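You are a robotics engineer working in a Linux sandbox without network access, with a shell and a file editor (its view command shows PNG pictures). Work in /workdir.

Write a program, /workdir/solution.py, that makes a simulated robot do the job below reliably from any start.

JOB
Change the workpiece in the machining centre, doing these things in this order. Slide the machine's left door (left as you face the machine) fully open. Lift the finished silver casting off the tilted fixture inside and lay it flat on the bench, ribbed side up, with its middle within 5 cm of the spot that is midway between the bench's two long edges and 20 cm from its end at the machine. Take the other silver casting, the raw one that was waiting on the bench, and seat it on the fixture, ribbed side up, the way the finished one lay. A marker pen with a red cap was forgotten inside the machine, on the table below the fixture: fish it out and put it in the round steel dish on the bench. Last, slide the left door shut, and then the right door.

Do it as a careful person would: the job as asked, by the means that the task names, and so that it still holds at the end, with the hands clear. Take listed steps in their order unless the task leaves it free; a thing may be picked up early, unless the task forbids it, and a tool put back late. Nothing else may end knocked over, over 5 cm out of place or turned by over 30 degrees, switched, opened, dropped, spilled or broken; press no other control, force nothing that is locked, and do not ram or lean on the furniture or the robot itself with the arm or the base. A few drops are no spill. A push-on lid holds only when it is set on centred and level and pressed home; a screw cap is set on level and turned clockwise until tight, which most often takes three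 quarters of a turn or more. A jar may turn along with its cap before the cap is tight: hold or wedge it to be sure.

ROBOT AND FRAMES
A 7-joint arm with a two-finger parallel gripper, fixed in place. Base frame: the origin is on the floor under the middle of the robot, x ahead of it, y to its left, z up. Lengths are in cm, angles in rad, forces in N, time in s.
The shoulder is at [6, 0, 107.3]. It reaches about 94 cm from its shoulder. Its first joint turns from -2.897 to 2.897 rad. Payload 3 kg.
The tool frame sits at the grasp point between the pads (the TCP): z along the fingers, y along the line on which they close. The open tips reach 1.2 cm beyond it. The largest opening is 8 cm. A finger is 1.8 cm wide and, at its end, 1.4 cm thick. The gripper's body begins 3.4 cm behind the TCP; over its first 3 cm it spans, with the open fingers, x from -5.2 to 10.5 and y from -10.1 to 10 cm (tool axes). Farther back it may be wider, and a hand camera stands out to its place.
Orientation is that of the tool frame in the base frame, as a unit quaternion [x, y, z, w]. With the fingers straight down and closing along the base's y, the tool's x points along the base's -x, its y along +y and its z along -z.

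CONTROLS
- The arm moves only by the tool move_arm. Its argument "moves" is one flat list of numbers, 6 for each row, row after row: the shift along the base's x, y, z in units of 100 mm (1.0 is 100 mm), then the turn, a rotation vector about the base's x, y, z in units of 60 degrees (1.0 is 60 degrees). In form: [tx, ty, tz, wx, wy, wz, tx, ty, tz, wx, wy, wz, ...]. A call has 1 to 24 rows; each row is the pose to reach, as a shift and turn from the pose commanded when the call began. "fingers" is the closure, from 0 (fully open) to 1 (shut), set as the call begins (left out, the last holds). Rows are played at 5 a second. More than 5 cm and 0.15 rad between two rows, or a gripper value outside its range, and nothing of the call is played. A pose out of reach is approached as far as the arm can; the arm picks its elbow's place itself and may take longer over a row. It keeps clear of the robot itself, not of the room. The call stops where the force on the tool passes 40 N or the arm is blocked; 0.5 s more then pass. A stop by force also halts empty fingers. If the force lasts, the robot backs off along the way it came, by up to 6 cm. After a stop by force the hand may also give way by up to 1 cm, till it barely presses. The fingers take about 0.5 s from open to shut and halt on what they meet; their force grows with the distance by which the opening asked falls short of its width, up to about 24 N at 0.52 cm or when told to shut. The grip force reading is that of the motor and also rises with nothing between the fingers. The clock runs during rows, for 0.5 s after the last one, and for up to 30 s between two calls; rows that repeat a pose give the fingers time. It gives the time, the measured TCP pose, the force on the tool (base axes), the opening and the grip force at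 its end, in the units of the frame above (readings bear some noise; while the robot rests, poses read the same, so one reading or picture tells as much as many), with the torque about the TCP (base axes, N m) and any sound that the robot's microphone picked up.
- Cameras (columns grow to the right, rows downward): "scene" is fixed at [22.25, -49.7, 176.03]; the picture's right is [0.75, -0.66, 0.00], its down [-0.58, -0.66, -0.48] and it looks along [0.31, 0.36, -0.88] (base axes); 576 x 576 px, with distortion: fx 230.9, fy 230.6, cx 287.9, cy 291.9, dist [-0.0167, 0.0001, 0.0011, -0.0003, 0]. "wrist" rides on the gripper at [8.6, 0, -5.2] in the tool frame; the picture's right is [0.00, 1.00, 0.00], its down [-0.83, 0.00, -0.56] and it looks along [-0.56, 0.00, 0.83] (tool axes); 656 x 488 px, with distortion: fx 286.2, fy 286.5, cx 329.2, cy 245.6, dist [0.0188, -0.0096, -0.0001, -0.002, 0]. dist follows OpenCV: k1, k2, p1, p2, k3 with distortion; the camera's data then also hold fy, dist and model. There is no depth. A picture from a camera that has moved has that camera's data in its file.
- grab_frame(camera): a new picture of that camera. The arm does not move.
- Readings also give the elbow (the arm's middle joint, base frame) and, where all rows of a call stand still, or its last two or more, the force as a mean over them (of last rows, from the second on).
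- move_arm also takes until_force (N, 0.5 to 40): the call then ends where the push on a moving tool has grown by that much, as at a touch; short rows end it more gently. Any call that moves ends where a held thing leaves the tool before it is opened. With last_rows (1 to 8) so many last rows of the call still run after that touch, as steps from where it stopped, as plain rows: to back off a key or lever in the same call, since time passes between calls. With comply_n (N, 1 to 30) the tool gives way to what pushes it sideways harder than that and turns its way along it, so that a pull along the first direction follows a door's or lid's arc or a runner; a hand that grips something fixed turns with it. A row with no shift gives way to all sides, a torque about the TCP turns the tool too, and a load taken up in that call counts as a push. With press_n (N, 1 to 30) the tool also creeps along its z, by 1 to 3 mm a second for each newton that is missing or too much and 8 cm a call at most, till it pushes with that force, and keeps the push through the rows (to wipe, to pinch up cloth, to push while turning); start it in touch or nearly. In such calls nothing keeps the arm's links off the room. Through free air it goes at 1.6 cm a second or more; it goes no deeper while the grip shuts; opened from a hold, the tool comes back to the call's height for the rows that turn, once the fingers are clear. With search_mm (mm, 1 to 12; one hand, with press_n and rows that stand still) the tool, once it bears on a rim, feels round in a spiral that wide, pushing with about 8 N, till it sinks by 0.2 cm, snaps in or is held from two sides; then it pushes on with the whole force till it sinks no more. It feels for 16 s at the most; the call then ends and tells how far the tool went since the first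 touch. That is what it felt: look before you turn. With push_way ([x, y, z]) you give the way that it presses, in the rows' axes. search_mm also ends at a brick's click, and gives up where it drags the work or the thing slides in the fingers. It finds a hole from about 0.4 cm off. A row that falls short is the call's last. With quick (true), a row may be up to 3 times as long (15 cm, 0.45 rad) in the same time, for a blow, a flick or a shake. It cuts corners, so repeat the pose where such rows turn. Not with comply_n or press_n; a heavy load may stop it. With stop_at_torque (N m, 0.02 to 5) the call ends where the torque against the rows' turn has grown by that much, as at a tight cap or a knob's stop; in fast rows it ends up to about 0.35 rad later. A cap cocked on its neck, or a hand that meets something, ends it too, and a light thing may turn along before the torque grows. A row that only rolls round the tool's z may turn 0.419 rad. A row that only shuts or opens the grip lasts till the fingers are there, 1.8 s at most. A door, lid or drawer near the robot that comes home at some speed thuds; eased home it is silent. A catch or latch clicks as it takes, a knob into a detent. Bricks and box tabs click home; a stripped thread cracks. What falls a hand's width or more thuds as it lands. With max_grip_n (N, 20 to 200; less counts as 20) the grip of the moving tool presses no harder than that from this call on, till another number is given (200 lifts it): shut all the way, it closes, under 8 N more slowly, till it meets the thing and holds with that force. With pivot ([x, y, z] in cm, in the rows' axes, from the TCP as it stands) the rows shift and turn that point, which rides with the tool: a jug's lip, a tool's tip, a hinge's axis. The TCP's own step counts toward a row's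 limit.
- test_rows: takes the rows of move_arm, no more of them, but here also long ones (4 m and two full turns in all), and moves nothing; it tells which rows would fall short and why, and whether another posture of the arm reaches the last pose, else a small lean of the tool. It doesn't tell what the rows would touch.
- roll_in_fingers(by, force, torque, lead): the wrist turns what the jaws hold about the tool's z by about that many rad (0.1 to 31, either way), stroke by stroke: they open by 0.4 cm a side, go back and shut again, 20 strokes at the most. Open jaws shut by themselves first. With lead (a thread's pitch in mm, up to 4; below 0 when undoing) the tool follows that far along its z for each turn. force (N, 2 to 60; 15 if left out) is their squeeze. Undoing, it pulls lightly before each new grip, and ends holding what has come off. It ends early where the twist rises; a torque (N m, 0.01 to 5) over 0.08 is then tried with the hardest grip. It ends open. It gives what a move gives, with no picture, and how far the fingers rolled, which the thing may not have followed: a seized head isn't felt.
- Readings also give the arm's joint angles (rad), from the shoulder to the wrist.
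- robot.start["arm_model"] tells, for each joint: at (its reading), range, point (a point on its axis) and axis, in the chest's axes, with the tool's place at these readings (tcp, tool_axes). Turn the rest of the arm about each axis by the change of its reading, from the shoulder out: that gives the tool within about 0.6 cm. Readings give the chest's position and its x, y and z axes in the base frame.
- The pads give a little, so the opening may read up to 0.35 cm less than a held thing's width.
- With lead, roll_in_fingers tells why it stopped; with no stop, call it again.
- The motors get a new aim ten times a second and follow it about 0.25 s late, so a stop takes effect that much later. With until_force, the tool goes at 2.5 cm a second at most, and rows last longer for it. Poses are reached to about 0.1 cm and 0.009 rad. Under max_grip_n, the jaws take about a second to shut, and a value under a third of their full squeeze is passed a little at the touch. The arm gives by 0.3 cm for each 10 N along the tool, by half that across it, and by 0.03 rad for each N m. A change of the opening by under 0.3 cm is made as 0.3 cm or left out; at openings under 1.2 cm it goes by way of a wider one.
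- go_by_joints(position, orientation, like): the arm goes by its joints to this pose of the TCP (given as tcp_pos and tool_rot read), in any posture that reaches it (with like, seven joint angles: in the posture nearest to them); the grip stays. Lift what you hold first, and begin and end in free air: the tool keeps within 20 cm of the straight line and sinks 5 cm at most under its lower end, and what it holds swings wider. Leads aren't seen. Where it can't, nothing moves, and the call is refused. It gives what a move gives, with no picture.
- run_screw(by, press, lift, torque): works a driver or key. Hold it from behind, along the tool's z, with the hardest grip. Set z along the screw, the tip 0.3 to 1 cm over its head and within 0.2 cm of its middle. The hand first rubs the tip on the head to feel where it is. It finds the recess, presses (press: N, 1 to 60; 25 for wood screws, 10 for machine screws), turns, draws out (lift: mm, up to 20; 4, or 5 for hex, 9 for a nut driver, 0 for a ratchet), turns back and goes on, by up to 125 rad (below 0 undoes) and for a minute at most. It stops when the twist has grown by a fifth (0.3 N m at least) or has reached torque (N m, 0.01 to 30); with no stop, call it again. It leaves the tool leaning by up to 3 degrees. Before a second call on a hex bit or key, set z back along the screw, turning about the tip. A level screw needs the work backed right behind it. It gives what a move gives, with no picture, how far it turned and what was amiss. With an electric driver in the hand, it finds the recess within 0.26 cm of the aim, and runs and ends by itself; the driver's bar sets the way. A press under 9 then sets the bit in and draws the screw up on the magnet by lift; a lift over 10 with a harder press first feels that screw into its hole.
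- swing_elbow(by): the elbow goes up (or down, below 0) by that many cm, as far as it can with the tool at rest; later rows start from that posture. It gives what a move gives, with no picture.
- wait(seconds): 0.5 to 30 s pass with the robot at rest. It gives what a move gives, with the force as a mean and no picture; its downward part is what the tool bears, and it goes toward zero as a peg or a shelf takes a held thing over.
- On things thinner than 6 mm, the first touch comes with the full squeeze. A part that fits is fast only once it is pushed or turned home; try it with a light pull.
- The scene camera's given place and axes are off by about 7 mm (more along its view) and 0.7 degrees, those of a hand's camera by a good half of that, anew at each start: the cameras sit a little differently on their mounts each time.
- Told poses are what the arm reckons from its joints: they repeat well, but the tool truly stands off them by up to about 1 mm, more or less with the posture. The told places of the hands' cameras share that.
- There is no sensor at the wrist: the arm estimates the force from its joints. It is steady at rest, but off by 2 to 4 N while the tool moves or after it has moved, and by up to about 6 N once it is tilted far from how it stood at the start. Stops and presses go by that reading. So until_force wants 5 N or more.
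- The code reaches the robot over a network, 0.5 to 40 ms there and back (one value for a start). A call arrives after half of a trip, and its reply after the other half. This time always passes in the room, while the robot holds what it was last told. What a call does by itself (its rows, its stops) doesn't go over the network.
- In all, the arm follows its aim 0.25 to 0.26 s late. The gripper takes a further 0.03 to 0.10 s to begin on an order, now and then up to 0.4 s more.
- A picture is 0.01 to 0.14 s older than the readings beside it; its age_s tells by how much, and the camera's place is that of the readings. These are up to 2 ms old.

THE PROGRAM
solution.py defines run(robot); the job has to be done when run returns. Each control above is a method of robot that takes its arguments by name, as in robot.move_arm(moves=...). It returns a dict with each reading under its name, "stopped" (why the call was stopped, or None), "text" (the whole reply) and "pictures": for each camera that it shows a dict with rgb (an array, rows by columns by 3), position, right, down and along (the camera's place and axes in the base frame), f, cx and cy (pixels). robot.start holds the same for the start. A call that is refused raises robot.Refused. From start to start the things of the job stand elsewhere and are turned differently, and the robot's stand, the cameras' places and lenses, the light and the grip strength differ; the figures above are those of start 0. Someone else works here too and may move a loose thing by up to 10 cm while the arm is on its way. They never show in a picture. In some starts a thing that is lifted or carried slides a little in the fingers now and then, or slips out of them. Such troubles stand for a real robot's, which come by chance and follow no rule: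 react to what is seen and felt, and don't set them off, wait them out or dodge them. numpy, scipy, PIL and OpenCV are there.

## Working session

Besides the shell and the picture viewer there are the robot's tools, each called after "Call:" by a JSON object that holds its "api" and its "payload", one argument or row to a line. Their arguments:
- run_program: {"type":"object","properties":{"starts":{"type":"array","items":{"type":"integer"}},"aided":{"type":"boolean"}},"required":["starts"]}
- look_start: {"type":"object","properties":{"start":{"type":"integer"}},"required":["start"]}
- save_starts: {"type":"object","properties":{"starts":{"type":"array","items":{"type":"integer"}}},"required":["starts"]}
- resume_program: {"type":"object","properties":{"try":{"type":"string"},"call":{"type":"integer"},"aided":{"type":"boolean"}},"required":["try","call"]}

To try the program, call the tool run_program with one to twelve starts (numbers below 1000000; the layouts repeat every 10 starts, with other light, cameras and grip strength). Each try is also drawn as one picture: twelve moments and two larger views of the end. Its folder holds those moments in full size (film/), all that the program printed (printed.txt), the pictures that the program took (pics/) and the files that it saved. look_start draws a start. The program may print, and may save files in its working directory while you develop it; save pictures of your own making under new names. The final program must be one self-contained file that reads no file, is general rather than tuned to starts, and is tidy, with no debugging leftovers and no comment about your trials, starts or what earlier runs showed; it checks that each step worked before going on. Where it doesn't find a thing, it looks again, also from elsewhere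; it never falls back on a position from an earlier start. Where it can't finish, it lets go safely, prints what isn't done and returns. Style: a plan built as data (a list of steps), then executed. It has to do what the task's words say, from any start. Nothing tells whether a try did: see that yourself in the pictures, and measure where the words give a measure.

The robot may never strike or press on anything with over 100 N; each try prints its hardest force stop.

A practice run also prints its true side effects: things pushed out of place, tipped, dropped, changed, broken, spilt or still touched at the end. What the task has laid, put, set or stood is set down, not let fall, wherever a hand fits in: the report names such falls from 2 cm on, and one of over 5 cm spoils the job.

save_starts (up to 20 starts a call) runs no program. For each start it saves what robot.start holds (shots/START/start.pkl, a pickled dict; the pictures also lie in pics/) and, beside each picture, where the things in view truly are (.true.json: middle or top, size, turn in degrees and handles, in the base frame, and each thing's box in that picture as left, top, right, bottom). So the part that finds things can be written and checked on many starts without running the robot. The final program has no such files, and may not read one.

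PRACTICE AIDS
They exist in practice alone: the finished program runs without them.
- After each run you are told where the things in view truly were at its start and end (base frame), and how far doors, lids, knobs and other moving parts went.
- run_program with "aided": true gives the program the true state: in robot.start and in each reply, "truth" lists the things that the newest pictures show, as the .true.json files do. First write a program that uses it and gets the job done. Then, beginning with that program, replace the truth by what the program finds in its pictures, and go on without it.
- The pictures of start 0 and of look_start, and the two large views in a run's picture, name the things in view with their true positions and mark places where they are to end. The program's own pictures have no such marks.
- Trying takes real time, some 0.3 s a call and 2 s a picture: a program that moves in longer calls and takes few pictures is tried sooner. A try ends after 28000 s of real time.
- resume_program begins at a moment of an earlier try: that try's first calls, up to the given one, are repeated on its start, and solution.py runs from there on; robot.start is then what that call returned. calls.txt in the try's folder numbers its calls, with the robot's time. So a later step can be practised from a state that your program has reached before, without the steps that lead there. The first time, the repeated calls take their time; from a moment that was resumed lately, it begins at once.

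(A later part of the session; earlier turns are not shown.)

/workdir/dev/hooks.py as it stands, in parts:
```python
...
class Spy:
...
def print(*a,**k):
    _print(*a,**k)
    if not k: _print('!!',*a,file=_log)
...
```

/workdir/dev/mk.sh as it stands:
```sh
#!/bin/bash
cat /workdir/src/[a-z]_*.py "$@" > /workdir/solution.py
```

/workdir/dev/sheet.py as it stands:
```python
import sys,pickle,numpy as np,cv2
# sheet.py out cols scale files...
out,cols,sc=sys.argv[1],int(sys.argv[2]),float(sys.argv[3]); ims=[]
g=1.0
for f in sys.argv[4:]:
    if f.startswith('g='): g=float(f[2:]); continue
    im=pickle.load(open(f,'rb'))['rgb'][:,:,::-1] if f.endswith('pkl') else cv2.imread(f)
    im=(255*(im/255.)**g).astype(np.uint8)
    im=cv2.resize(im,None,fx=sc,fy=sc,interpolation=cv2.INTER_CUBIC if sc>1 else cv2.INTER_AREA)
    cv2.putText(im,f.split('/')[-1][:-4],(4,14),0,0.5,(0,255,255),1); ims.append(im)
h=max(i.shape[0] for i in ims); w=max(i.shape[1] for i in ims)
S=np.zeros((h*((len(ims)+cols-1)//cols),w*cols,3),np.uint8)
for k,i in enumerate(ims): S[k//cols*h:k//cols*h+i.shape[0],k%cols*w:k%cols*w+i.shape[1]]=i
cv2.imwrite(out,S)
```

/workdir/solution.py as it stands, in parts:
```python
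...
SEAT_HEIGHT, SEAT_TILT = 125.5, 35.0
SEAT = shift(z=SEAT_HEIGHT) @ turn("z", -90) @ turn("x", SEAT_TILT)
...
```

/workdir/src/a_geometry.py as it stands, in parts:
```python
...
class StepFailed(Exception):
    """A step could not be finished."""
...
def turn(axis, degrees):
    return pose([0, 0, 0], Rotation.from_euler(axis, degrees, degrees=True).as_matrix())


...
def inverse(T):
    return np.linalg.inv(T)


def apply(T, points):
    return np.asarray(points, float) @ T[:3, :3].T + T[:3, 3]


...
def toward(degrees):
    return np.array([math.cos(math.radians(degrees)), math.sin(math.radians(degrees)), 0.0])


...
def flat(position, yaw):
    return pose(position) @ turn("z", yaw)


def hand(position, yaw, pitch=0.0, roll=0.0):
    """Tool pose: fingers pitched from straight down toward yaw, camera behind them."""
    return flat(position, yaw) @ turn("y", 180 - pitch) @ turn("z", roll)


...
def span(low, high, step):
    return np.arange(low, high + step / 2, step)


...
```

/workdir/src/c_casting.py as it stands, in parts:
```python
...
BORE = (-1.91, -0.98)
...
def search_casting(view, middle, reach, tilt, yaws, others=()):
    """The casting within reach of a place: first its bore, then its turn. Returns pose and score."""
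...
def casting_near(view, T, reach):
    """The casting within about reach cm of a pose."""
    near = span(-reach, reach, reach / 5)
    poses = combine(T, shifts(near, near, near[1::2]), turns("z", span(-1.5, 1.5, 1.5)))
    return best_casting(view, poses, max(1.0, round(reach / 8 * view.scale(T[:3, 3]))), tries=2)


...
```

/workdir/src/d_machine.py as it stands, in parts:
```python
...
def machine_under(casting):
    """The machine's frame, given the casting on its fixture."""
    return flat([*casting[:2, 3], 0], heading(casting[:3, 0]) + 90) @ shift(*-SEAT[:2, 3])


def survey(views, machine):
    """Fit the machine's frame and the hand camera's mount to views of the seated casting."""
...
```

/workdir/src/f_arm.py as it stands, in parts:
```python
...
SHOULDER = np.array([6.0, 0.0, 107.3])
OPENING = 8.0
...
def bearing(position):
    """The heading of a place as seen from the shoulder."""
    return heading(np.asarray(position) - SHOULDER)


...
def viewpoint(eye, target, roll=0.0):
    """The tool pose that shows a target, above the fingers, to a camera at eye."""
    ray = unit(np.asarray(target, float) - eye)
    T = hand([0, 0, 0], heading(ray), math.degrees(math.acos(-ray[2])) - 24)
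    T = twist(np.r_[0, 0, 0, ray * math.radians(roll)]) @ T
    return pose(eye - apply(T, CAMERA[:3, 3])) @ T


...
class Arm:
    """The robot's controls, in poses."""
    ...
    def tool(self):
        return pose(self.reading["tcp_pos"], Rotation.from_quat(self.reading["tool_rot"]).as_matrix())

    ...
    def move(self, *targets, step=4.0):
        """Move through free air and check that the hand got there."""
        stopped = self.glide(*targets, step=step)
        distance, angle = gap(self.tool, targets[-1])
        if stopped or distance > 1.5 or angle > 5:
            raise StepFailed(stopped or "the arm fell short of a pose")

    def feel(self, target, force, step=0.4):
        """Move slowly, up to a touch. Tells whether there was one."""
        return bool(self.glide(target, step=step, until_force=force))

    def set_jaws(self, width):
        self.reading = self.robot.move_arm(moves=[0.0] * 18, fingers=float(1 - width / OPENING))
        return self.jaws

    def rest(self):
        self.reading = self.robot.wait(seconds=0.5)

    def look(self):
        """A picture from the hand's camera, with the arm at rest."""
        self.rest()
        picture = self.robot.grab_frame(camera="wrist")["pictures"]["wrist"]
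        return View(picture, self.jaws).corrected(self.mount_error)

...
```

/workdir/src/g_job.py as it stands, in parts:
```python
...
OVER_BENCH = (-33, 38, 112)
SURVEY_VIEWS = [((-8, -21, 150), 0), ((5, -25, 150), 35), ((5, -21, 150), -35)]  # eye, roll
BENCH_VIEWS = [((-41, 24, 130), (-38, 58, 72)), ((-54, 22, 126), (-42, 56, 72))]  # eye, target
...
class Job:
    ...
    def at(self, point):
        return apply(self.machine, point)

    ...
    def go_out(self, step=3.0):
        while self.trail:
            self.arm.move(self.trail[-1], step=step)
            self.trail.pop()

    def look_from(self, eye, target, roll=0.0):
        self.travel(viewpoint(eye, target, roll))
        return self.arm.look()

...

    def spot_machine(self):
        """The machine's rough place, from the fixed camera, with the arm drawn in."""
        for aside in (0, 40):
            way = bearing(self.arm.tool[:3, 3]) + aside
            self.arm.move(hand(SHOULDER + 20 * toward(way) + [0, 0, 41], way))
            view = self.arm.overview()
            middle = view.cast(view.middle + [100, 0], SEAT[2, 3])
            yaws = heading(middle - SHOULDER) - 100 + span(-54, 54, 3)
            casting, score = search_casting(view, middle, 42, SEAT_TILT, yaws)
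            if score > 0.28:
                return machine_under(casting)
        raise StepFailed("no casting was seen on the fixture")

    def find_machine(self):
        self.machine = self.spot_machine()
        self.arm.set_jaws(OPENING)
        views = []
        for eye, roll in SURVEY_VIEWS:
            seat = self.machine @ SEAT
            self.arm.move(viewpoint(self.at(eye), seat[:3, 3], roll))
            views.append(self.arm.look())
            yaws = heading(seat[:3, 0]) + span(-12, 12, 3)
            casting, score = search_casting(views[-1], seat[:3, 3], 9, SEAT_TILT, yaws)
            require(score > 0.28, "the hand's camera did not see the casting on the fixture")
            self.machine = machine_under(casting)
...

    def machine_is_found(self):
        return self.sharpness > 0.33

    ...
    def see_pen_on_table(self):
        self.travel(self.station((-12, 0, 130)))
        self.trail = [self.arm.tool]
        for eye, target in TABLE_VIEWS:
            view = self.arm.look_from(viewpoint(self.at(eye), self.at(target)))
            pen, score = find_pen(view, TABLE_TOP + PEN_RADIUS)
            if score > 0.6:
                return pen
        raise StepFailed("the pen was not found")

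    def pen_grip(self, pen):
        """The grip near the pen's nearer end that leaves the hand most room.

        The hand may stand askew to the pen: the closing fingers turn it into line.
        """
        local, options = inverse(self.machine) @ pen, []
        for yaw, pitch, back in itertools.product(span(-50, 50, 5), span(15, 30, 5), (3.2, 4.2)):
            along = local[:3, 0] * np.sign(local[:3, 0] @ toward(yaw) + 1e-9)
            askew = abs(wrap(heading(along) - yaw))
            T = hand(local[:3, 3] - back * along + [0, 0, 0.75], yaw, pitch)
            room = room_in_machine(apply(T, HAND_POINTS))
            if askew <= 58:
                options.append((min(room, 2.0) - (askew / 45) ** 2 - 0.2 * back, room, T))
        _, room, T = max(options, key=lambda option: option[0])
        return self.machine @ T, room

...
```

```bash
cd /workdir && python3 - <<'EOF'
p='/workdir/src/g_job.py'; s=open(p).read()
i=s.index('    def spot_machine'); j=s.index('    def machine_is_found')
s=s[:i]+'''    def spot_machine(self):
        """The machine's rough frame, from a look round with the arm drawn in."""
        way = bearing(self.arm.tool[:3, 3])
        self.arm.move(hand(SHOULDER + 22 * toward(way) + [0, 0, 40], way))
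        for way in LOOK_ROUND:
            middle = np.append((SHOULDER + 78 * toward(way))[:2], SEAT[2, 3])
            view = self.arm.look_from(viewpoint(SHOULDER + 15 * toward(way) + [0, 0, 43], middle))
            rough, _ = search_casting(view, middle, 33, SEAT_TILT, way - 90 + span(-45, 45, 3))
            casting, quality = casting_near(view, rough, 1.0)
            if quality > 0.33:
                return machine_under(casting)
        raise StepFailed("no casting was seen on the fixture")

    def find_machine(self):
        self.arm.set_jaws(OPENING)
        self.machine = self.spot_machine()
        self.trail = [self.arm.tool]
        views = [self.arm.look_from(viewpoint(self.at(eye), self.at(SEAT[:3, 3]), roll))
                 for eye, roll in SURVEY_VIEWS]
        self.machine, self.arm.mount_error, self.sharpness = survey(views, self.machine)
        self.seat = self.machine @ SEAT
        self.go_out()

'''+s[j:]
s=s.replace("SURVEY_VIEWS =","LOOK_ROUND = (-45, -20, -70, 10, -100)  # headings from the shoulder\nSURVEY_VIEWS =")
s=s.replace("score > 0.6","score > 0.9").replace("span(15, 30, 5), (3.2","span(20, 35, 5), (3.2")
open(p,'w').write(s)
EOF
cd dev && ./mk.sh hooks.py
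```

```text
(no output)
```

Call:
{"api": "run_program", "payload": {
  "starts": [0],
  "aided": true
}}

```text
start 0: the program ran to its end; ended at 127 s after 78 calls; force stops 0; side effects: cover on the floor; swarf on the floor; swarf on the floor; swarf on the floor; swarf on the floor; swarf on the floor; picture: runs/012_start0/film.png
truly, at the start (base frame, cm): left machine door middle [62.4, 6.0, 145.3], slid to 0.0 (shut 0.0, open 44.8); timing cover casting middle [78.7, -37.9, 125.5], turned -135.0 degrees; robot bench top [36.4, 105.0, 72.0], turned -135.0 degrees; raw timing cover middle [19.1, 70.1, 73.5], turned -135.0 degrees; fixture seat top [79.3, -38.6, 124.3], turned -135.0 degrees; marker pen middle [57.6, -32.3, 92.9], turned 45.0 degrees; chip dish middle [47.4, 34.6, 74.1], turned -135.0 degrees; right machine door middle [-8.3, -64.7, 145.3], slid to 44.8 (shut 0.0, open 44.8); front fixture clamp middle [61.1, -30.6, 117.7], turned to 72.0 degrees (shut 0.0, open 72.0)
truly, at the end (base frame, cm): left machine door middle [94.1, 37.7, 145.3], slid to 44.8 (shut 0.0, open 44.8); timing cover casting middle [28.2, 4.3, 5.2], turned 153.0 degrees; raw timing cover middle [19.1, 70.1, 73.5], turned -135.0 degrees; fixture seat top [79.3, -38.6, 124.3], turned -135.0 degrees; marker pen middle [57.6, -32.3, 92.9], turned 45.0 degrees; chip dish middle [46.5, 36.1, 74.1], turned -107.0 degrees; right machine door middle [-8.3, -64.7, 145.3], slid to 44.8 (shut 0.0, open 44.8); right fixture clamp middle [74.6, -50.2, 134.1], turned to 72.0 degrees (shut 0.0, open 72.0); front fixture clamp middle [61.1, -30.6, 117.7], turned to 72.0 degrees (shut 0.0, open 72.0); tilting fixture middle [79.9, -38.5, 116.3], turned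 to 35.0 degrees (shut 0.0, open 35.0); left fixture clamp middle [91.7, -32.4, 133.7], turned to 72.0 degrees (shut 0.0, open 72.0); right piston rod middle [77.9, -54.0, 129.9], slid to 1.33 (shut 0.0, open 1.3); spindle middle [81.9, -38.4, 151.9], turned to 0.0 degrees (shut 0.0, open 360.0); front piston rod middle [62.3, -32.7, 111.7], slid to 1.33 (shut 0.0, open 1.3); left piston rod middle [95.9, -34.5, 129.2], slid to 1.33 (shut 0.0, open 1.3)
truly, parts that move: left machine door slides from 0 (shut) to 448 (open) mm: 0 at the start, 0 to 448 on the way, 448 at the end; right machine door slides from 0 (shut) to 448 (open) mm: 448 at the start, 448 to 448 on the way, 448 at the end; front fixture clamp turns from 0 (shut) to 72 (open) degrees: 72 at the start, 72 to 72 on the way, 72 at the end; front piston rod slides from 0 (shut) to 13 (open) mm: 13.3 at the start, 13.3 to 13.3 on the way, 13.3 at the end; right fixture clamp turns from 0 (shut) to 72 (open) degrees: 72 at the start, 72 to 72 on the way, 72 at the end; tilting fixture turns from 0 (shut) to 35 (open) degrees: 35 at the start, 35 to 35 on the way, 35 at the end; left fixture clamp turns from 0 (shut) to 72 (open) degrees: 72 at the start, 72 to 72 on the way, 72 at the end; right piston rod slides from 0 (shut) to 13 (open) mm: 13.3 at the start, 13.3 to 13.3 on the way, 13.3 at the end
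Trouble with 'lay the finished casting on the bench': stopped in row 6: the held thing left the tool; the commanded pose is now the measured one.
Trouble with 'lay the finished casting on the bench': the casting is no longer in the fingers.
Trouble with 'lay the finished casting on the bench': the casting is not where it was seen.
Trouble with 'lay the finished casting on the bench': the casting is not where it was seen.
Not done: lay the finished casting on the bench; seat the raw casting on the fixture; put the pen in the dish; shut the left door; shut the right door.
```

```bash
cd /workdir/runs/012_start0; cut -c1-210 log.txt | sed 's/the commanded pose.*//' | head -120
```

```text
== find the machine
  #1 move_ t=1.1 [34.25, -15.48, 143.31] F [0.1, 0.1, 0.0] w 8.01 q [-0.21 -0.48 -0.16  1.57 -0.08  2.05 -0.4 ] el [ -2.   0. 139.]  
  #2 move_ t=2.8 [25.24, -10.54, 147.28] F [1.9, 0.7, 0.2] w 8.01 q [-0.36 -0.63 -0.05  1.53 -0.04  2.24  0.07] el [ -5.   4. 138.]  
  #3 move_ t=5.1 [23.56, -17.48, 152.62] F [-1.9, 2.0, -0.4] w 8.01 q [-0.15 -1.01 -0.11  1.89 -0.46  1.55  0.37] el [-16.   3. 131.]  
  #4 wait t=6.1 [23.48, -17.52, 152.62] F [-0.9, 1.2, -1.6] w 8.01 q [-0.15 -1.01 -0.11  1.89 -0.46  1.55  0.37] el [-16.   3. 131.]  
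  #5 picture
    > search_casting T[ 79.87 -38.77 125.5 ] yaw -135.0 tilt 35.0 | 0.56
    > casting_near T[ 79.11 -38.39 125.86] yaw -134.8 tilt 34.6 | 0.83
  #6 move_ t=8.8 [27.46, -21.73, 152.46] F [-1.3, 0.7, 0.8] w 8.01 q [ 0.11 -1.   -0.33  1.84 -0.36  1.45  0.01] el [-16.  -5. 131.]  
  #7 wait t=9.8 [27.46, -21.73, 152.45] F [-0.5, 0.6, 2.2] w 8.01 q [ 0.11 -1.   -0.33  1.85 -0.36  1.45  0.01] el [-16.  -5. 131.]  
  #8 picture
  #9 move_ t=11.2 [33.36, -35.26, 150.92] F [0.0, 1.7, -0.3] w 8.01 q [ 0.38 -0.75 -0.82  1.49 -0.05  1.5   0.11] el [ -8. -12. 134.]  
  #10 wait t=12.2 [33.34, -35.24, 150.93] F [1.2, 1.0, -1.1] w 8.01 q [ 0.38 -0.75 -0.82  1.49 -0.05  1.5   0.11] el [ -8. -12. 134.]  
  #11 picture
  #12 move_ t=14.6 [37.11, -26.62, 150.88] F [-0.9, 0.6, -0.5] w 8.01 q [ 0.28 -0.84 -0.45  1.83 -0.61  1.28 -0.52] el [-11.  -9. 134.]  
  #13 wait t=15.6 [37.12, -26.57, 150.86] F [-1.2, -0.4, -0.8] w 8.01 q [ 0.28 -0.84 -0.45  1.83 -0.61  1.28 -0.52] el [-11.  -9. 134.]  
  #14 picture
    > survey T[38.16 -8.77  0.  ] yaw -44.9 tilt 0.0 | [ 0.33 -0.47 -0.74 -0.   -0.   -0.  ] | 0.84
  #15 move_ t=18.7 [23.53, -17.54, 152.53] F [-0.4, 0.1, 0.2] w 8.01 q [-0.13 -1.01 -0.11  1.89 -0.48  1.56  0.39] el [-16.   2. 131.]  
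== open the left door
  #16 move_ t=20.8 [33.38, 4.46, 140.29] F [-1.3, -1.5, 0.3] w 8.01 q [-0.05 -1.09  0.33  2.3  -0.45  1.35  0.95] el [-18.   4. 129.]  
  #17 wait t=21.8 [33.36, 4.44, 140.32] F [-1.4, -1.4, 0.2] w 8.01 q [-0.05 -1.09  0.33  2.29 -0.45  1.35  0.94] el [-18.   4. 129.]  
  #18 picture
    > find_door 0.10 | 0.65
  #19 move_ t=23.1 [33.36, 4.44, 140.32] F [-1.3, -1.4, 0.3] w 5.5 q [-0.05 -1.09  0.33  2.29 -0.45  1.35  0.94] el [-18.   4. 129.]  
  #20 move_ t=24.1 [36.01, 1.95, 140.75] F [-1.2, 0.4, -2.5] w 5.5 q [-0.04 -1.1   0.29  2.41 -0.67  1.14  1.04] el [-19.   3. 129.]  
  #21 move_ t=26.5 [42.5, -4.44, 136.54] F [0.3, 0.3, -1.3] w 5.5 q [-0.08 -0.98  0.15  2.49 -0.83  0.91  1.12] el [-16.   3. 132.]  
  #22 move_ t=28.0 [42.43, -4.5, 136.54] F [-2.6, -1.0, -2.0] w 2.2 q [-0.08 -0.98  0.15  2.49 -0.83  0.91  1.12] el [-16.   3. 132.]  
  #23 move_ t=33.0 [72.41, 25.28, 136.56] F [1.2, -4.8, 4.4] w 2.2 q [-0.02  0.08  0.48  1.61 -1.04  0.68  1.18] el [ 16.   4. 138.]  
  #24 move_ t=36.2 [74.29, 27.13, 136.56] F [-2.8, -0.2, 2.5] w 2.2 q [ 0.    0.17  0.48  1.52 -1.05  0.67  1.14] el [ 18.   4. 137.] stopped in row 13: the force on the tool changed by as much as was ask 
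  #25 move_ t=38.2 [74.35, 27.19, 136.46] F [-1.8, 1.0, 0.6] w 5.5 q [ 0.    0.17  0.48  1.51 -1.05  0.67  1.14] el [ 18.   4. 137.]  
  #26 move_ t=39.7 [65.34, 28.14, 140.72] F [0.2, 0.2, 1.1] w 5.5 q [ 0.01 -0.09  0.49  1.71 -0.89  0.7   1.09] el [ 10.   4. 139.]  
  #27 move_ t=40.6 [61.44, 28.87, 140.23] F [-0.7, -0.4, -0.2] w 5.5 q [ 0.06 -0.14  0.48  1.69 -0.61  0.89  0.9 ] el [  8.   4. 140.]  
  #28 wait t=41.6 [61.5, 28.81, 140.31] F [-0.7, 0.4, 0.5] w 5.5 q [ 0.06 -0.14  0.48  1.68 -0.61  0.9   0.9 ] el [  9.   4. 140.]  
  #29 picture
    > find_door 44.85 | 0.64
== find the bench, the raw casting and the dish
  #30 move_ t=44.2 [41.5, 41.47, 111.98] F [0.8, 0.0, 0.4] w 5.5 q [ 0.31 -0.04  0.55  1.99  0.02  1.19  0.29] el [ 10.   6. 139.]  
  #31 swing t=45.0 [41.53, 41.47, 111.97] F [0.4, 0.4, -0.4] w 5.5 q [ 0.31 -0.04  0.55  1.99  0.02  1.19  0.29] el [ 10.   6. 139.]  
  #32 move_ t=46.7 [33.01, 43.06, 125.82] F [0.1, -0.2, -0.6] w 5.5 q [ 0.38 -0.27  0.56  1.86  0.12  1.4   0.21] el [  3.   3. 140.]  
  #33 wait t=47.7 [33.06, 43.06, 125.8] F [0.5, 0.1, 0.3] w 5.5 q [ 0.38 -0.27  0.56  1.86  0.12  1.4   0.21] el [  3.   3. 140.]  
  #34 picture
    > find_bench T[75.59 47.67 72.  ] yaw -44.9 tilt 0.0 | 0.42
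    > search_casting T[19.19 69.99 73.5 ] yaw -135.0 tilt 0.0 | 0.52
    > casting_near T[19.03 70.12 73.41] yaw -134.9 tilt 0.3 | 0.85
    > find_dish T[47.33 34.6  72.  ] yaw -44.9 tilt 0.0 | 0.62
== lay the finished casting on the bench
  #35 move_ t=53.6 [45.2, 15.26, 135.09] F [0.8, -0.3, -0.4] w 5.5 q [ 0.58 -0.34 -0.15  1.7  -0.05  1.78 -2.72] el [  4.  -3. 140.]  
  #36 swing t=54.5 [45.2, 15.28, 135.05] F [0.8, -0.1, -0.6] w 5.5 q [ 0.58 -0.34 -0.15  1.7  -0.05  1.78 -2.71] el [  4.  -3. 140.]  
  #37 move_ t=56.8 [50.31, -6.13, 133.5] F [-0.6, -0.2, -0.3] w 5.5 q [ 0.25 -0.59 -0.16  2.12 -0.58  1.24 -2.06] el [ -4.  -4. 138.]  
  #38 move_ t=59.7 [71.76, -34.47, 133.62] F [-0.4, 0.8, -0.9] w 5.5 q [-0.02  0.37 -0.57  1.17  0.04  1.07 -2.78] el [ 24.  -5. 134.]  
  #39 move_ t=61.0 [71.78, -34.43, 133.6] F [0.9, 1.4, -2.2] w 2.6 q [-0.02  0.37 -0.57  1.17  0.04  1.07 -2.77] el [ 24.  -5. 134.]  
  #40 wait t=62.0 [71.79, -34.43, 133.6] F [0.8, 1.2, -2.0] w 2.6 q [-0.02  0.37 -0.57  1.17  0.04  1.07 -2.77] el [ 24.  -5. 134.]  
  #41 picture
    > settle_casting T[ 78.65 -37.8  125.53] yaw -135.0 tilt 34.9 | 0.80
  #42 move_ t=63.4 [74.54, -37.29, 127.77] F [0.0, -0.7, 0.1] w 2.6 q [-0.09  0.48 -0.55  1.15  0.09  0.97 -2.8 ] el [ 26.  -6. 132.]  
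  #43 wait t=64.4 [74.54, -37.25, 127.74] F [-0.1, -0.3, 0.4] w 2.6 q [-0.09  0.48 -0.55  1.16  0.09  0.97 -2.8 ] el [ 26.  -6. 132.]  
  #44 picture
    > settle_casting T[ 78.63 -37.78 125.53] yaw -134.9 tilt 34.9 | 0.79
  #45 move_ t=65.2 [74.69, -37.47, 127.45] F [0.6, -0.1, 0.0] w 2.6 q [-0.09  0.49 -0.54  1.15  0.1   0.97 -2.8 ] el [ 27.  -6. 132.]  
  #46 move_ t=66.7 [75.48, -38.29, 125.67] F [-0.6, -1.0, -0.1] w 2.6 q [-0.11  0.53 -0.53  1.14  0.12  0.95 -2.8 ] el [ 28.  -7. 131.]  
  #47 move_ t=68.0 [75.52, -38.26, 125.69] F [0.1, 0.7, -0.2] w 1.32 q [-0.11  0.53 -0.53  1.14  0.12  0.94 -2.79] el [ 28.  -7. 131.]  
      truth: timing cover casting [78.0, -37.5, 126.3] -136.0 40
  #48 move_ t=69.2 [74.76, -37.77, 126.63] F [3.8, -4.7, -8.9] w 1.3 q [-0.1   0.5  -0.54  1.16  0.1   0.96 -2.78] el [ 27.  -6. 132.]  
  #49 wait t=70.2 [74.76, -37.77, 126.63] F [3.8, -4.8, -8.8] w 1.3 q [-0.1   0.5  -0.54  1.16  0.1   0.96 -2.78] el [ 27.  -6. 132.]  
  #50 picture
    > settle_casting T[ 77.85 -37.23 126.5 ] yaw -134.6 tilt 35.4 | 0.32
    > casting_in_fingers T[ 77.93 -37.4  126.33] yaw -135.6 tilt 39.6 | 0.75
      truth: timing cover casting [74.7, -33.7, 133.2] -129.0 17
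  #51 move_ t=73.8 [71.44, -34.08, 134.65] F [-0.4, 1.5, -13.6] w 1.23 q [-0.11  0.43 -0.51  1.    0.1   1.24 -2.79] el [ 25.  -6. 133.]  
      truth: timing cover casting [53.6, -5.7, 132.3] -130.0 16
  #52 move_ t=77.5 [50.28, -5.99, 133.79] F [-1.5, -0.7, -11.1] w 1.23 q [ 0.24 -0.56 -0.16  2.06 -0.48  1.28 -2.11] el [ -3.  -4. 138.]  
      truth: timing cover casting [46.2, 17.9, 132.5] -77.0 14
  #53 move_ t=81.2 [45.22, 15.28, 134.94] F [0.7, 1.3, -11.8] w 1.19 q [ 0.55 -0.34 -0.13  1.71 -0.04  1.77 -2.7 ] el [  4.  -2. 140.]  
    > landing T[60.75 61.03 73.5 ] yaw -151.9 tilt 0.0 | 1
      truth: timing cover casting [24.0, 12.8, 58.4] 34.0 107
      truth: chip dish [45.9, 34.2, 76.9] -107.0 41
  #54 move_ t=83.2 [43.14, 29.8, 122.37] F [0.7, 0.6, 1.6] w 0.0 q [ 0.55 -0.27  0.11  1.97  0.03  1.44 -1.8 ] el [  5.   1. 140.] stopped in row 6: the held thing left the tool; 
!! Trouble with 'lay the finished casting on the bench': stopped in row 6: the held thing left the tool; 
    > landing T[60.75 61.03 73.5 ] yaw -151.9 tilt 0.0 | 1
      truth: timing cover casting [28.2, 4.3, 5.2] 154.0 13
      truth: chip dish [46.5, 36.1, 74.1] -107.0 0
  #55 move_ t=85.0 [41.65, 41.41, 112.05] F [1.7, 0.3, 0.4] w 0.0 q [ 0.58 -0.04  0.27  1.99  0.01  1.19 -1.08] el [ 10.   6. 139.]  heard: thud, thud, thud, thud
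  #56 swing t=85.8 [41.66, 41.41, 112.0] F [1.1, -0.1, 1.0] w 0.0 q [ 0.58 -0.04  0.27  1.99  0.01  1.19 -1.08] el [ 10.   6. 139.]  
  #57 move_ t=88.8 [57.86, 61.09, 88.94] F [0.2, 0.5, 0.0] w 0.0 q [ 0.72  1.05  0.24  0.93 -0.14  1.11 -1.04] el [ 28.  22. 116.]  
  #58 wait t=89.9 [57.89, 61.08, 88.98] F [0.4, 0.5, 0.2] w 0.0 q [ 0.72  1.05  0.24  0.93 -0.14  1.11 -1.04] el [ 28.  22. 116.]  
  #59 picture
!! Trouble with 'lay the finished casting on the bench': the casting is no longer in the fingers.
  #60 move_ t=92.0 [57.9, 61.09, 88.89] F [0.8, 0.6, -1.1] w 1.3 q [ 0.72  1.05  0.24  0.93 -0.14  1.11 -1.04] el [ 28.  22. 116.]  
  #61 move_ t=95.3 [41.51, 41.37, 112.0] F [-0.1, 0.3, -1.7] w 1.3 q [ 0.28 -0.05  0.57  1.99  0.04  1.19 -2.79] el [ 10.   6. 139.]  
  #62 swing t=96.1 [41.54, 41.47, 112.03] F [0.8, 0.9, -1.5] w 1.3 q [ 0.28 -0.05  0.57  1.99  0.03  1.19 -2.79] el [ 10.   6. 139.]  
  #63 move_ t=98.4 [45.21, 15.26, 135.02] F [0.5, 0.9, -1.2] w 1.3 q [ 0.09 -0.35  0.21  1.7   0.07  1.78 -2.84] el [  3.   1. 140.]  
  #64 swing t=99.2 [45.22, 15.27, 134.99] F [2.1, 1.2, -0.7] w 1.3 q [ 0.09 -0.35  0.21  1.7   0.07  1.78 -2.83] el [  3.   1. 140.]  
  #65 move_ t=101.5 [50.31, -6.19, 133.61] F [-1.7, 0.6, -0.7] w 1.3 q [-0.21 -0.59  0.16  2.14 -0.34  1.14 -2.25] el [ -4.   4. 138.]  
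  #66 move_ t=104.6 [71.66, -34.35, 133.44] F [0.3, -0.4, -1.3] w 1.3 q [-0.36  0.32 -0.11  1.18 -0.18  1.07 -2.68] el [ 22.  -7. 135.]  
  #67 move_ t=105.9 [71.66, -34.33, 133.56] F [-1.0, -0.4, -1.6] w 2.6 q [-0.36  0.32 -0.11  1.17 -0.18  1.07 -2.68] el [ 22.  -7. 135.]  
  #68 wait t=106.9 [71.66, -34.33, 133.56] F [-0.9, -0.2, -1.4] w 2.6 q [-0.36  0.32 -0.11  1.17 -0.18  1.07 -2.68] el [ 22.  -7. 135.]  
  #69 picture
    > settle_casting T[ 78.63 -37.8  125.53] yaw -134.9 tilt 34.4 | 0.22
    > casting_near T[ 78.94 -39.3  125.71] yaw -136.1 tilt 35.4 | 0.24
!! Trouble with 'lay the finished casting on the bench': the casting is not where it was seen.
  #70 move_ t=112.5 [50.34, -6.22, 133.63] F [-0.5, 0.1, -0.5] w 2.6 q [-0.2  -0.59  0.15  2.13 -0.34  1.14 -2.25] el [ -4.   3. 138.]  
  #71 move_ t=116.6 [45.18, 15.27, 135.04] F [-0.4, -0.2, 0.5] w 2.6 q [ 0.11 -0.35  0.2   1.7   0.06  1.78 -2.82] el [  3.   1. 140.]  
  #72 move_ t=117.3 [45.27, 15.31, 134.91] F [0.7, -0.2, -0.2] w 2.6 q [ 0.11 -0.34  0.19  1.7   0.07  1.78 -2.83] el [  3.   1. 140.]  
  #73 swing t=118.2 [45.23, 15.29, 134.92] F [0.4, -0.6, 0.3] w 2.6 q [ 0.11 -0.34  0.19  1.7   0.07  1.78 -2.83] el [  3.   1. 140.]  
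  #74 move_ t=120.5 [50.36, -6.11, 133.61] F [0.6, 2.7, -0.7] w 2.6 q [-0.2  -0.59  0.15  2.13 -0.34  1.14 -2.24] el [ -4.   3. 138.]  
  #75 move_ t=124.1 [71.56, -34.41, 133.74] F [-0.8, 0.1, -0.4] w 2.6 q [-0.35  0.32 -0.12  1.17 -0.17  1.07 -2.68] el [ 22.  -7. 135.]  
  #76 move_ t=126.0 [71.59, -34.4, 133.58] F [-0.5, 0.0, -0.4] w 2.6 q [-0.35  0.32 -0.12  1.18 -0.17  1.07 -2.68] el [ 22.  -7. 135.]  
  #77 wait t=127.0 [71.58, -34.4, 133.61] F [-0.4, -0.1, -0.3] w 2.6 q [-0.35  0.32 -0.12  1.18 -0.17  1.07 -2.68] el [ 22.  -7. 135.]  
  #78 picture
    > settle_casting T[ 78.65 -37.78 125.56] yaw -134.9 tilt 34.3 | 0.23
    > casting_near T[ 78.96 -39.32 125.74] yaw -136.2 tilt 35.4 | 0.26
!! Trouble with 'lay the finished casting on the bench': the casting is not where it was seen.
!! Not done: lay the finished casting on the bench; seat the raw casting on the fixture; put the pen in the dish; shut the left door; shut the right door.
```

```bash
cd /workdir; sed -n 1,60p dev/e4.py | cut -c1-220; cut -c1-170 runs/006_start0/printed.txt | head -60
```

```text
def run(robot):
    a=Arm(robot)
    a.go(tool(M(22,13,145),-45,0))
    g=tool(M(33.2,26.8,136),-45,50)
    back=lambda T,s: T@pose([0,0,-s])
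    a.go(back(g,10),g); a.grip(0,4)
    a.go(*[tool(M(33.2,u,136),-45+(u-26.8)*0.5,50) for u in (30,40,50,60,69)],step=2)
    a.go(tool(M(33.2,75,136),-45+21,50),step=0.3,until_force=25); print(toM(a.T[:3,3]))
    a.call('wait',seconds=0.5); a.show(); print(toM(a.T[:3,3]))
    a.grip(8,3); a.go(back(a.T,10))
    a.go(tool(M(25,25,145),-45,20))
    F=pose([78.7,-37.9,125.5],rotv([0,0,math.radians(-135)])@rotv([math.radians(35),0,0]))
    th=math.radians(-5.5); c,s=math.cos(th),math.sin(th)
    G=pose([-1.9+4.47*c,-1+4.47*s,1.1],aim([0,0,-1],[s,-c,0]))
    a.go(back(F@G,22),fingers=1-2.6/8); a.snap('p0'); a.go(back(F@G,12)); a.snap('p1'); a.go(back(F@G,4)); a.call('wait',seconds=0.5); a.show(); a.snap('p2')
    a.go(F@G,step=1,until_force=10); a.call('wait',seconds=0.5); a.show(); a.snap('p3')
    a.grip(0,4); a.snap('p4')
    a.go(back(F@G,3),step=0.5); a.call('wait',seconds=1); a.show(); a.snap('p5')
    a.go(back(F@G,9.7),step=1); a.call('wait',seconds=1); a.show(); a.snap('p6'); a.snap('s0','scene')
    a.go(pose(M(-35,5,0))@a.T,step=2); a.call('wait',seconds=1); a.show(); a.snap('p7')
    a.go(tool(M(28,45,130),15,0),step=3); a.call('wait',seconds=1); a.show(); a.snap('p8')
    a.go(tool(M(0,70,100),45,0),tool(M(0,81,79),45,0),step=3); a.call('wait',seconds=1); a.show(); a.snap('p9')
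    a.go(tool(M(0,81,73),45,0),step=0.5,until_force=14); a.call('wait',seconds=1); a.show(); a.snap('p10')
    a.grip(2.6); a.go(back(a.T,5),tool(M(0,65,105),45,0)); a.snap('p11')
    a.go(tool(M(25,40,140),0,10),tool(M(35,25,145),-45,20))
    for i,(eye,at,yaw) in enumerate([((45,25,145),(84,28,124),-45),((50,40,142),(84,28,124),-60),((48,8,142),(84,28,124),-25),((58,25,142),(84,28,124),-45),((48,25,130),(84,28,124),-45),((58,35,138),(84,28,124),-60),((58
        a.go(look(M(*eye),M(*at),yaw)); a.call('wait',seconds=0.5); a.snap('c%d'%i)
    a.go(tool(M(35,25,145),-45,20))
t=1.9 [24.76, -6.37, 144.98] F [1.0, 1.1, 0.0] M [0.12, 0.08, -0.01] w 8.01 0.0 q [-0.452, -0.737, 0.044, 1.672, 0.031, 2.204, 0.386] err 0.02 0.005  
t=5.0 [42.4, -4.51, 136.0] F [-0.8, 0.6, -1.1] M [0.08, -0.23, 0.13] w 8.01 0.1 q [-0.094, -0.906, 0.138, 2.368, -0.546, 1.075, 0.92] err 0.03 0.011  
t=6.7 [42.41, -4.51, 135.97] F [-0.5, 0.9, -0.9] M [0.06, -0.12, 0.12] w 2.2 24.2 q [-0.094, -0.906, 0.14, 2.37, -0.546, 1.075, 0.92]   
t=12.0 [72.2, 25.11, 136.01] F [-4.7, -4.9, -1.9] M [0.23, -0.5, 0.16] w 2.2 24.0 q [0.002, 0.258, 0.627, 1.3, -0.932, 1.208, 1.157] err 0.22 0.011  
t=15.2 [74.23, 27.09, 136.01] F [-7.1, -5.2, -2.0] M [0.11, -0.76, 0.34] w 2.2 24.5 q [0.099, 0.387, 0.609, 1.127, -1.004, 1.285, 1.152] err 3.36 0.016 stopped in row 14:
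[ 33.33301367  71.64405907 136.01      ]
t=16.2 [74.23, 27.09, 136.01] F [-6.4, -4.5, -2.1] M [0.17, -0.83, 0.24] w 2.2 24.2 q [0.099, 0.387, 0.609, 1.126, -1.004, 1.286, 1.152]   
[ 33.33301367  71.64405907 136.01      ]
t=18.2 [74.23, 27.1, 136.02] F [-1.3, -1.1, -2.0] M [0.06, -0.63, 0.25] w 8.01 0.0 q [0.099, 0.386, 0.609, 1.127, -1.004, 1.285, 1.152]   
t=19.4 [67.38, 30.43, 142.31] F [0.0, 0.6, 0.0] M [0.39, 0.03, 0.26] w 8.01 0.2 q [0.195, 0.312, 0.632, 1.061, -0.99, 1.454, 1.133] err 0.18 0.003  
t=22.1 [35.34, -0.01, 145.01] F [-1.0, -0.9, -0.8] M [0.39, -0.12, 0.2] w 8.01 0.0 q [-0.047, -0.698, 0.117, 1.77, -0.183, 1.82, 0.764] err 0.02 0.007  
t=25.4 [66.75, -29.45, 143.71] F [-0.5, 0.4, -0.9] M [0.07, -0.12, 0.18] w 2.6 0.0 q [-0.234, 0.229, -0.201, 1.031, -0.175, 1.316, 0.464] err 0.13 0.007  
t=27.3 [70.78, -33.61, 135.27] F [-0.2, 0.8, 0.4] M [0.16, -0.14, 0.23] w 2.6 0.1 q [-0.272, 0.304, -0.211, 1.159, -0.141, 1.11, 0.449] err 0.15 0.007  
t=28.4 [74.0, -36.77, 128.91] F [0.5, 0.9, -3.2] M [0.1, -0.33, 0.09] w 2.6 0.0 q [-0.309, 0.412, -0.211, 1.175, -0.105, 0.972, 0.436] err 0.06 0.009  
t=29.4 [73.99, -36.75, 128.92] F [-0.1, 0.5, -2.7] M [0.07, -0.37, 0.18] w 2.6 0.0 q [-0.307, 0.412, -0.211, 1.175, -0.105, 0.972, 0.438]   
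t=31.6 [75.66, -38.43, 125.51] F [-0.5, 0.7, 0.4] M [0.16, -0.15, 0.23] w 2.6 0.1 q [-0.328, 0.497, -0.209, 1.126, -0.091, 0.946, 0.426] err 0.08 0.006  
t=32.6 [75.65, -38.42, 125.54] F [-0.5, 0.5, 0.4] M [0.16, -0.17, 0.22] w 2.6 0.1 q [-0.328, 0.497, -0.209, 1.126, -0.091, 0.946, 0.426]   
t=34.1 [75.66, -38.42, 125.55] F [-0.8, 0.8, -0.3] M [0.24, -0.46, -0.01] w 1.32 24.0 q [-0.328, 0.496, -0.211, 1.127, -0.087, 0.944, 0.433]   
t=37.3 [74.35, -37.32, 128.09] F [1.9, -0.4, -12.6] M [0.17, 0.36, 0.18] w 1.3 23.8 q [-0.312, 0.44, -0.215, 1.147, -0.105, 0.986, 0.428] err 0.13 0.011  
t=38.8 [74.37, -37.3, 128.07] F [1.9, -0.3, -12.6] M [0.17, 0.36, 0.13] w 1.3 24.2 q [-0.312, 0.44, -0.215, 1.147, -0.106, 0.986, 0.429]   
t=40.8 [71.74, -34.43, 133.49] F [-0.2, -0.3, -14.6] M [0.03, -0.13, 0.18] w 1.3 23.8 q [-0.278, 0.328, -0.216, 1.175, -0.129, 1.065, 0.447] err 0.09 0.004  
t=42.3 [71.73, -34.44, 133.51] F [-0.2, 1.2, -13.7] M [-0.05, -0.04, 0.12] w 1.3 23.6 q [-0.278, 0.328, -0.216, 1.175, -0.129, 1.065, 0.447]   
t=47.2 [50.49, -6.13, 133.54] F [0.9, -0.4, -14.3] M [-0.04, -0.02, 0.28] w 1.32 23.9 q [-0.089, -0.578, 0.075, 2.131, -0.407, 1.155, 0.948] err 0.05 0.000  
t=48.7 [50.49, -6.13, 133.51] F [1.0, -0.5, -13.8] M [0.01, -0.03, 0.21] w 1.32 23.7 q [-0.089, -0.578, 0.075, 2.131, -0.407, 1.154, 0.949]   
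t=51.2 [51.66, 11.99, 130.0] F [0.4, -0.5, -12.1] M [0.26, -0.1, 0.07] w 1.3 24.0 q [0.269, -0.244, -0.007, 1.752, -0.01, 1.623, 0.002] err 0.05 0.014  
t=52.7 [51.65, 11.98, 130.01] F [-1.1, 0.0, -12.8] M [0.01, -0.17, 0.18] w 1.3 24.3 q [0.267, -0.239, -0.009, 1.744, -0.002, 1.634, -0.002]   
t=58.8 [57.31, 57.23, 79.03] F [0.1, 0.1, -12.0] M [0.18, -0.26, 0.01] w 1.3 24.7 q [0.705, 1.101, 0.216, 1.079, -0.222, 0.988, 0.143] err 0.06 0.012  
t=60.3 [57.28, 57.16, 78.87] F [0.9, 0.1, -11.3] M [0.08, -0.25, 0.0] w 1.3 23.8 q [0.705, 1.101, 0.216, 1.082, -0.222, 0.988, 0.143]   
t=63.2 [57.33, 57.27, 74.78] F [0.8, -1.5, -8.8] M [0.32, 0.09, 0.19] w 1.3 24.3 q [0.721, 1.194, 0.201, 1.019, -0.23, 0.951, 0.145] err 1.78 0.005 stopped in row 12: the
t=64.7 [57.33, 57.26, 74.78] F [1.2, 0.0, -7.7] M [0.17, 0.21, 0.18] w 1.3 23.7 q [0.721, 1.194, 0.201, 1.021, -0.229, 0.951, 0.145]   
t=66.1 [57.33, 57.26, 74.78] F [1.0, -1.1, -1.0] M [0.39, -0.06, 0.13] w 2.6 0.1 q [0.721, 1.194, 0.201, 1.019, -0.229, 0.951, 0.145]   
t=68.4 [45.88, 45.93, 104.87] F [0.4, 0.1, -1.1] M [0.23, -0.02, -0.01] w 2.6 0.0 q [0.562, 0.204, 0.314, 1.874, -0.073, 1.066, 0.12] err 0.16 0.005  
t=72.7 [42.55, -7.02, 145.09] F [1.1, 1.6, -1.2] M [0.15, -0.03, -0.12] w 2.6 0.2 q [0.012, -0.515, -0.033, 1.658, -0.265, 1.74, 0.693] err 0.16 0.010  
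t=74.3 [56.9, -20.85, 144.35] F [1.0, 0.3, -0.8] M [0.31, 0.15, 0.12] w 2.6 0.1 q [-0.035, -0.147, -0.262, 1.412, -0.201, 1.421, 0.414] err 0.13 0.008  
t=76.7 [67.93, -16.22, 141.86] F [-1.3, -0.2, 0.5] M [0.15, -0.19, 0.08] w 2.6 0.0 q [0.021, 0.319, -0.201, 0.86, -0.367, 1.667, 0.85] err 0.30 0.006  
t=79.6 [49.18, -31.25, 142.04] F [-0.4, 1.0, -0.4] M [0.03, -0.18, 0.08] w 2.6 0.1 q [-0.084, -0.319, -0.485, 1.656, 0.056, 1.239, -0.272] err 0.15 0.005  
t=82.2 [66.27, -29.68, 140.24] F [0.1, 0.3, 1.0] M [0.29, 0.05, 0.13] w 2.6 0.0 q [-0.18, 0.419, -0.466, 0.759, 0.19, 1.627, 0.185] err 0.04 0.009  
t=84.8 [59.03, -22.55, 132.62] F [0.1, -0.3, -0.7] M [0.13, -0.2, 0.07] w 2.6 0.2 q [0.079, -0.349, -0.375, 2.049, -0.616, 0.719, 0.71] err 0.06 0.005  
t=87.3 [70.57, -24.99, 137.67] F [-1.4, -0.4, 0.1] M [0.19, -0.06, 0.23] w 2.6 0.1 q [-0.003, 0.391, -0.421, 0.915, -0.148, 1.468, 0.672] err 0.26 0.009  
t=89.8 [62.81, -32.47, 137.6] F [-0.5, 1.8, -1.6] M [0.09, -0.27, -0.03] w 2.6 0.0 q [-0.171, 0.089, -0.401, 1.353, 0.141, 1.21, -0.134] err 0.09 0.007  
t=93.7 [42.48, -7.14, 144.93] F [-1.7, 0.3, 0.2] M [0.11, -0.21, 0.3] w 2.6 0.0 q [-0.089, -0.522, 0.014, 1.672, -0.215, 1.719, 0.649] err 0.11 0.006  
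```

```bash
cd /workdir/runs/012_start0; python3 ../../dev/sheet.py ../../v/a.png 2 1.2 g=0.8 w041.pkl w044.pkl w050.pkl w069.pkl
```

```text
(no output)
```

View /workdir/v/a.png

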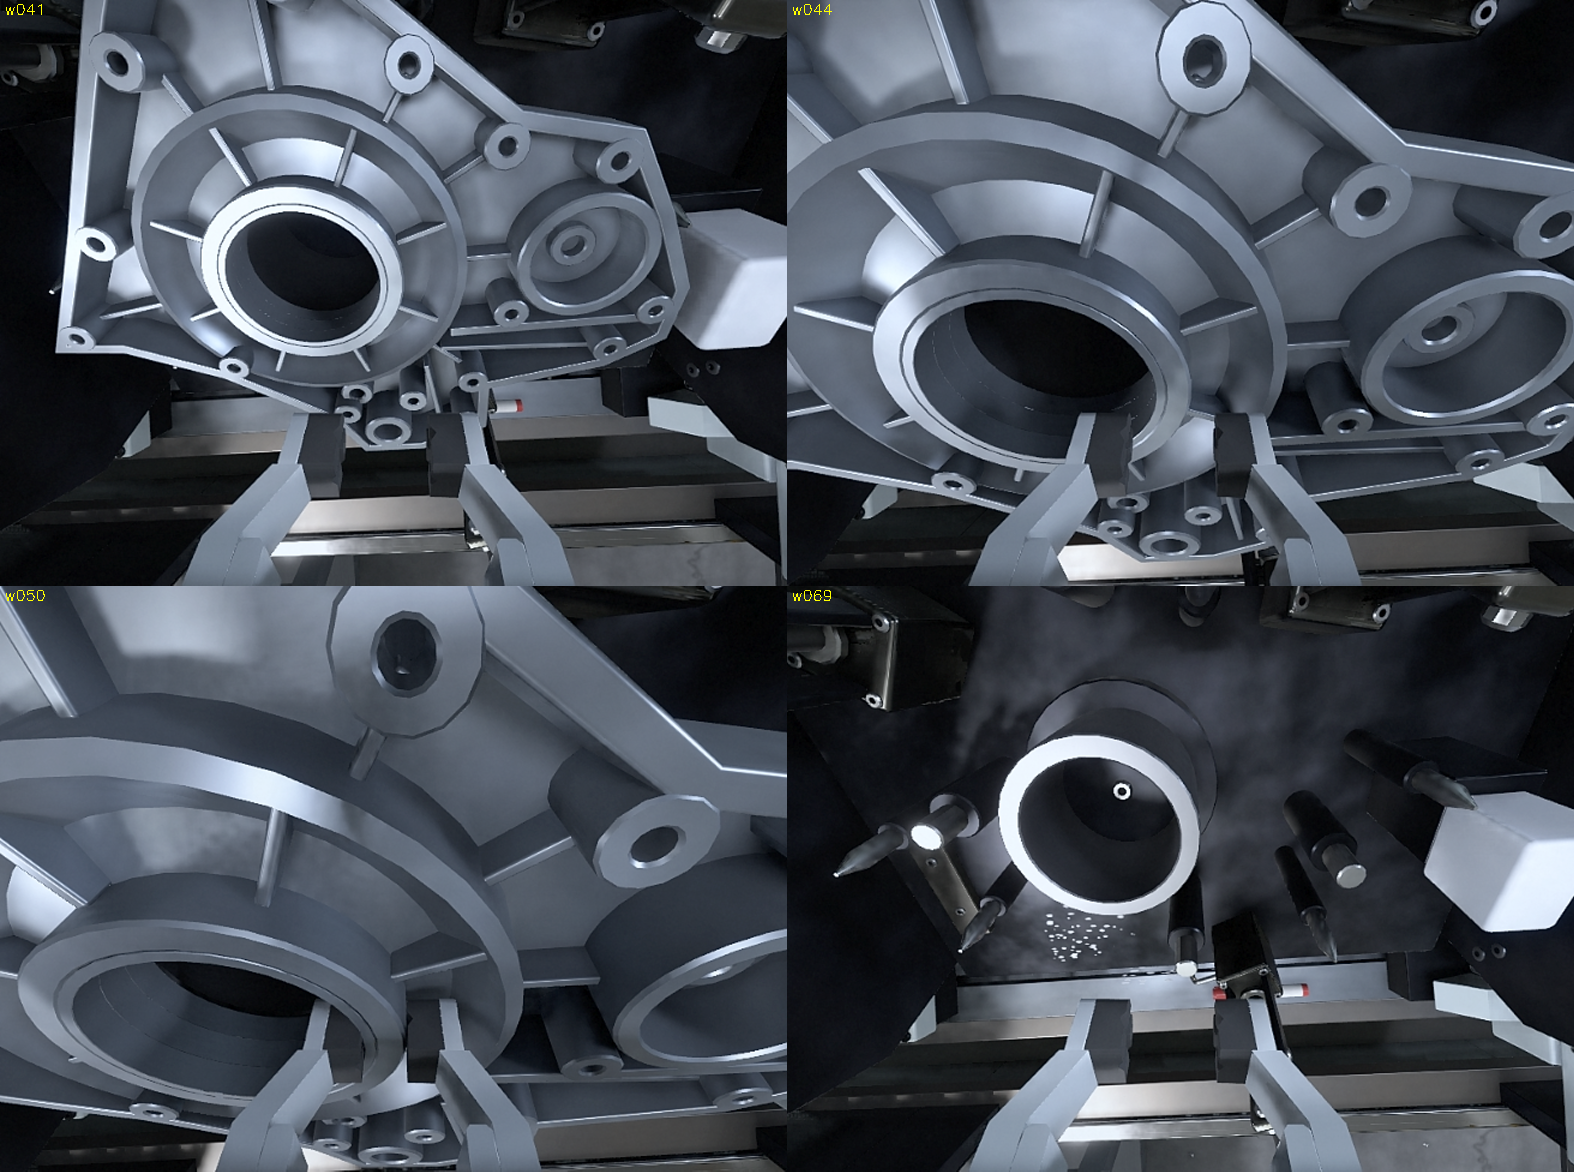

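```bash
cd /workdir/dev && cat > e8.py <<'EOF'
def run(robot):
    robot=Spy(robot); a=Arm(robot); robot.arm=a; a.mount_error=np.array([0.33,-0.47,-0.74,0,0,0])
    F=flat([78.7,-37.9,125.5],-135)@turn('x',35)
    loc=lambda: (apply(inverse(F),a.tool[:3,3]), F[:3,:3].T@a.force, a.jaws)
    G=lambda z,r=4.47: F@hand([*(np.array(BORE)+r*toward(-5.5)[:2]),z],264.5)
    print('start',*loc())
    print(a.feel(G(-1.5),10,step=0.3)); a.rest(); print('open 2.6',*loc())
    a.move(G(1.2),step=0.5); a.set_jaws(1.8)
    print(a.feel(G(-1.5),10,step=0.3)); a.rest(); print('open 1.8',*loc())
    a.look()
    a.move(G(1.2),step=0.5); a.set_jaws(0); a.rest(); print('shut',*loc())
    for z in span(1.1,-1.0,-0.15):
        a.robot.move_arm
        a.reading=robot.move_arm(moves=[*map(float,F[:3,2]*-0.015),0,0,0]); a.rest(); print('  push',*loc())
        if (F[:3,:3].T@a.force)[2]>34 or a.reading['stopped']: break
EOF
./mk.sh hooks.py e8.py
```

```text
(no output)
```

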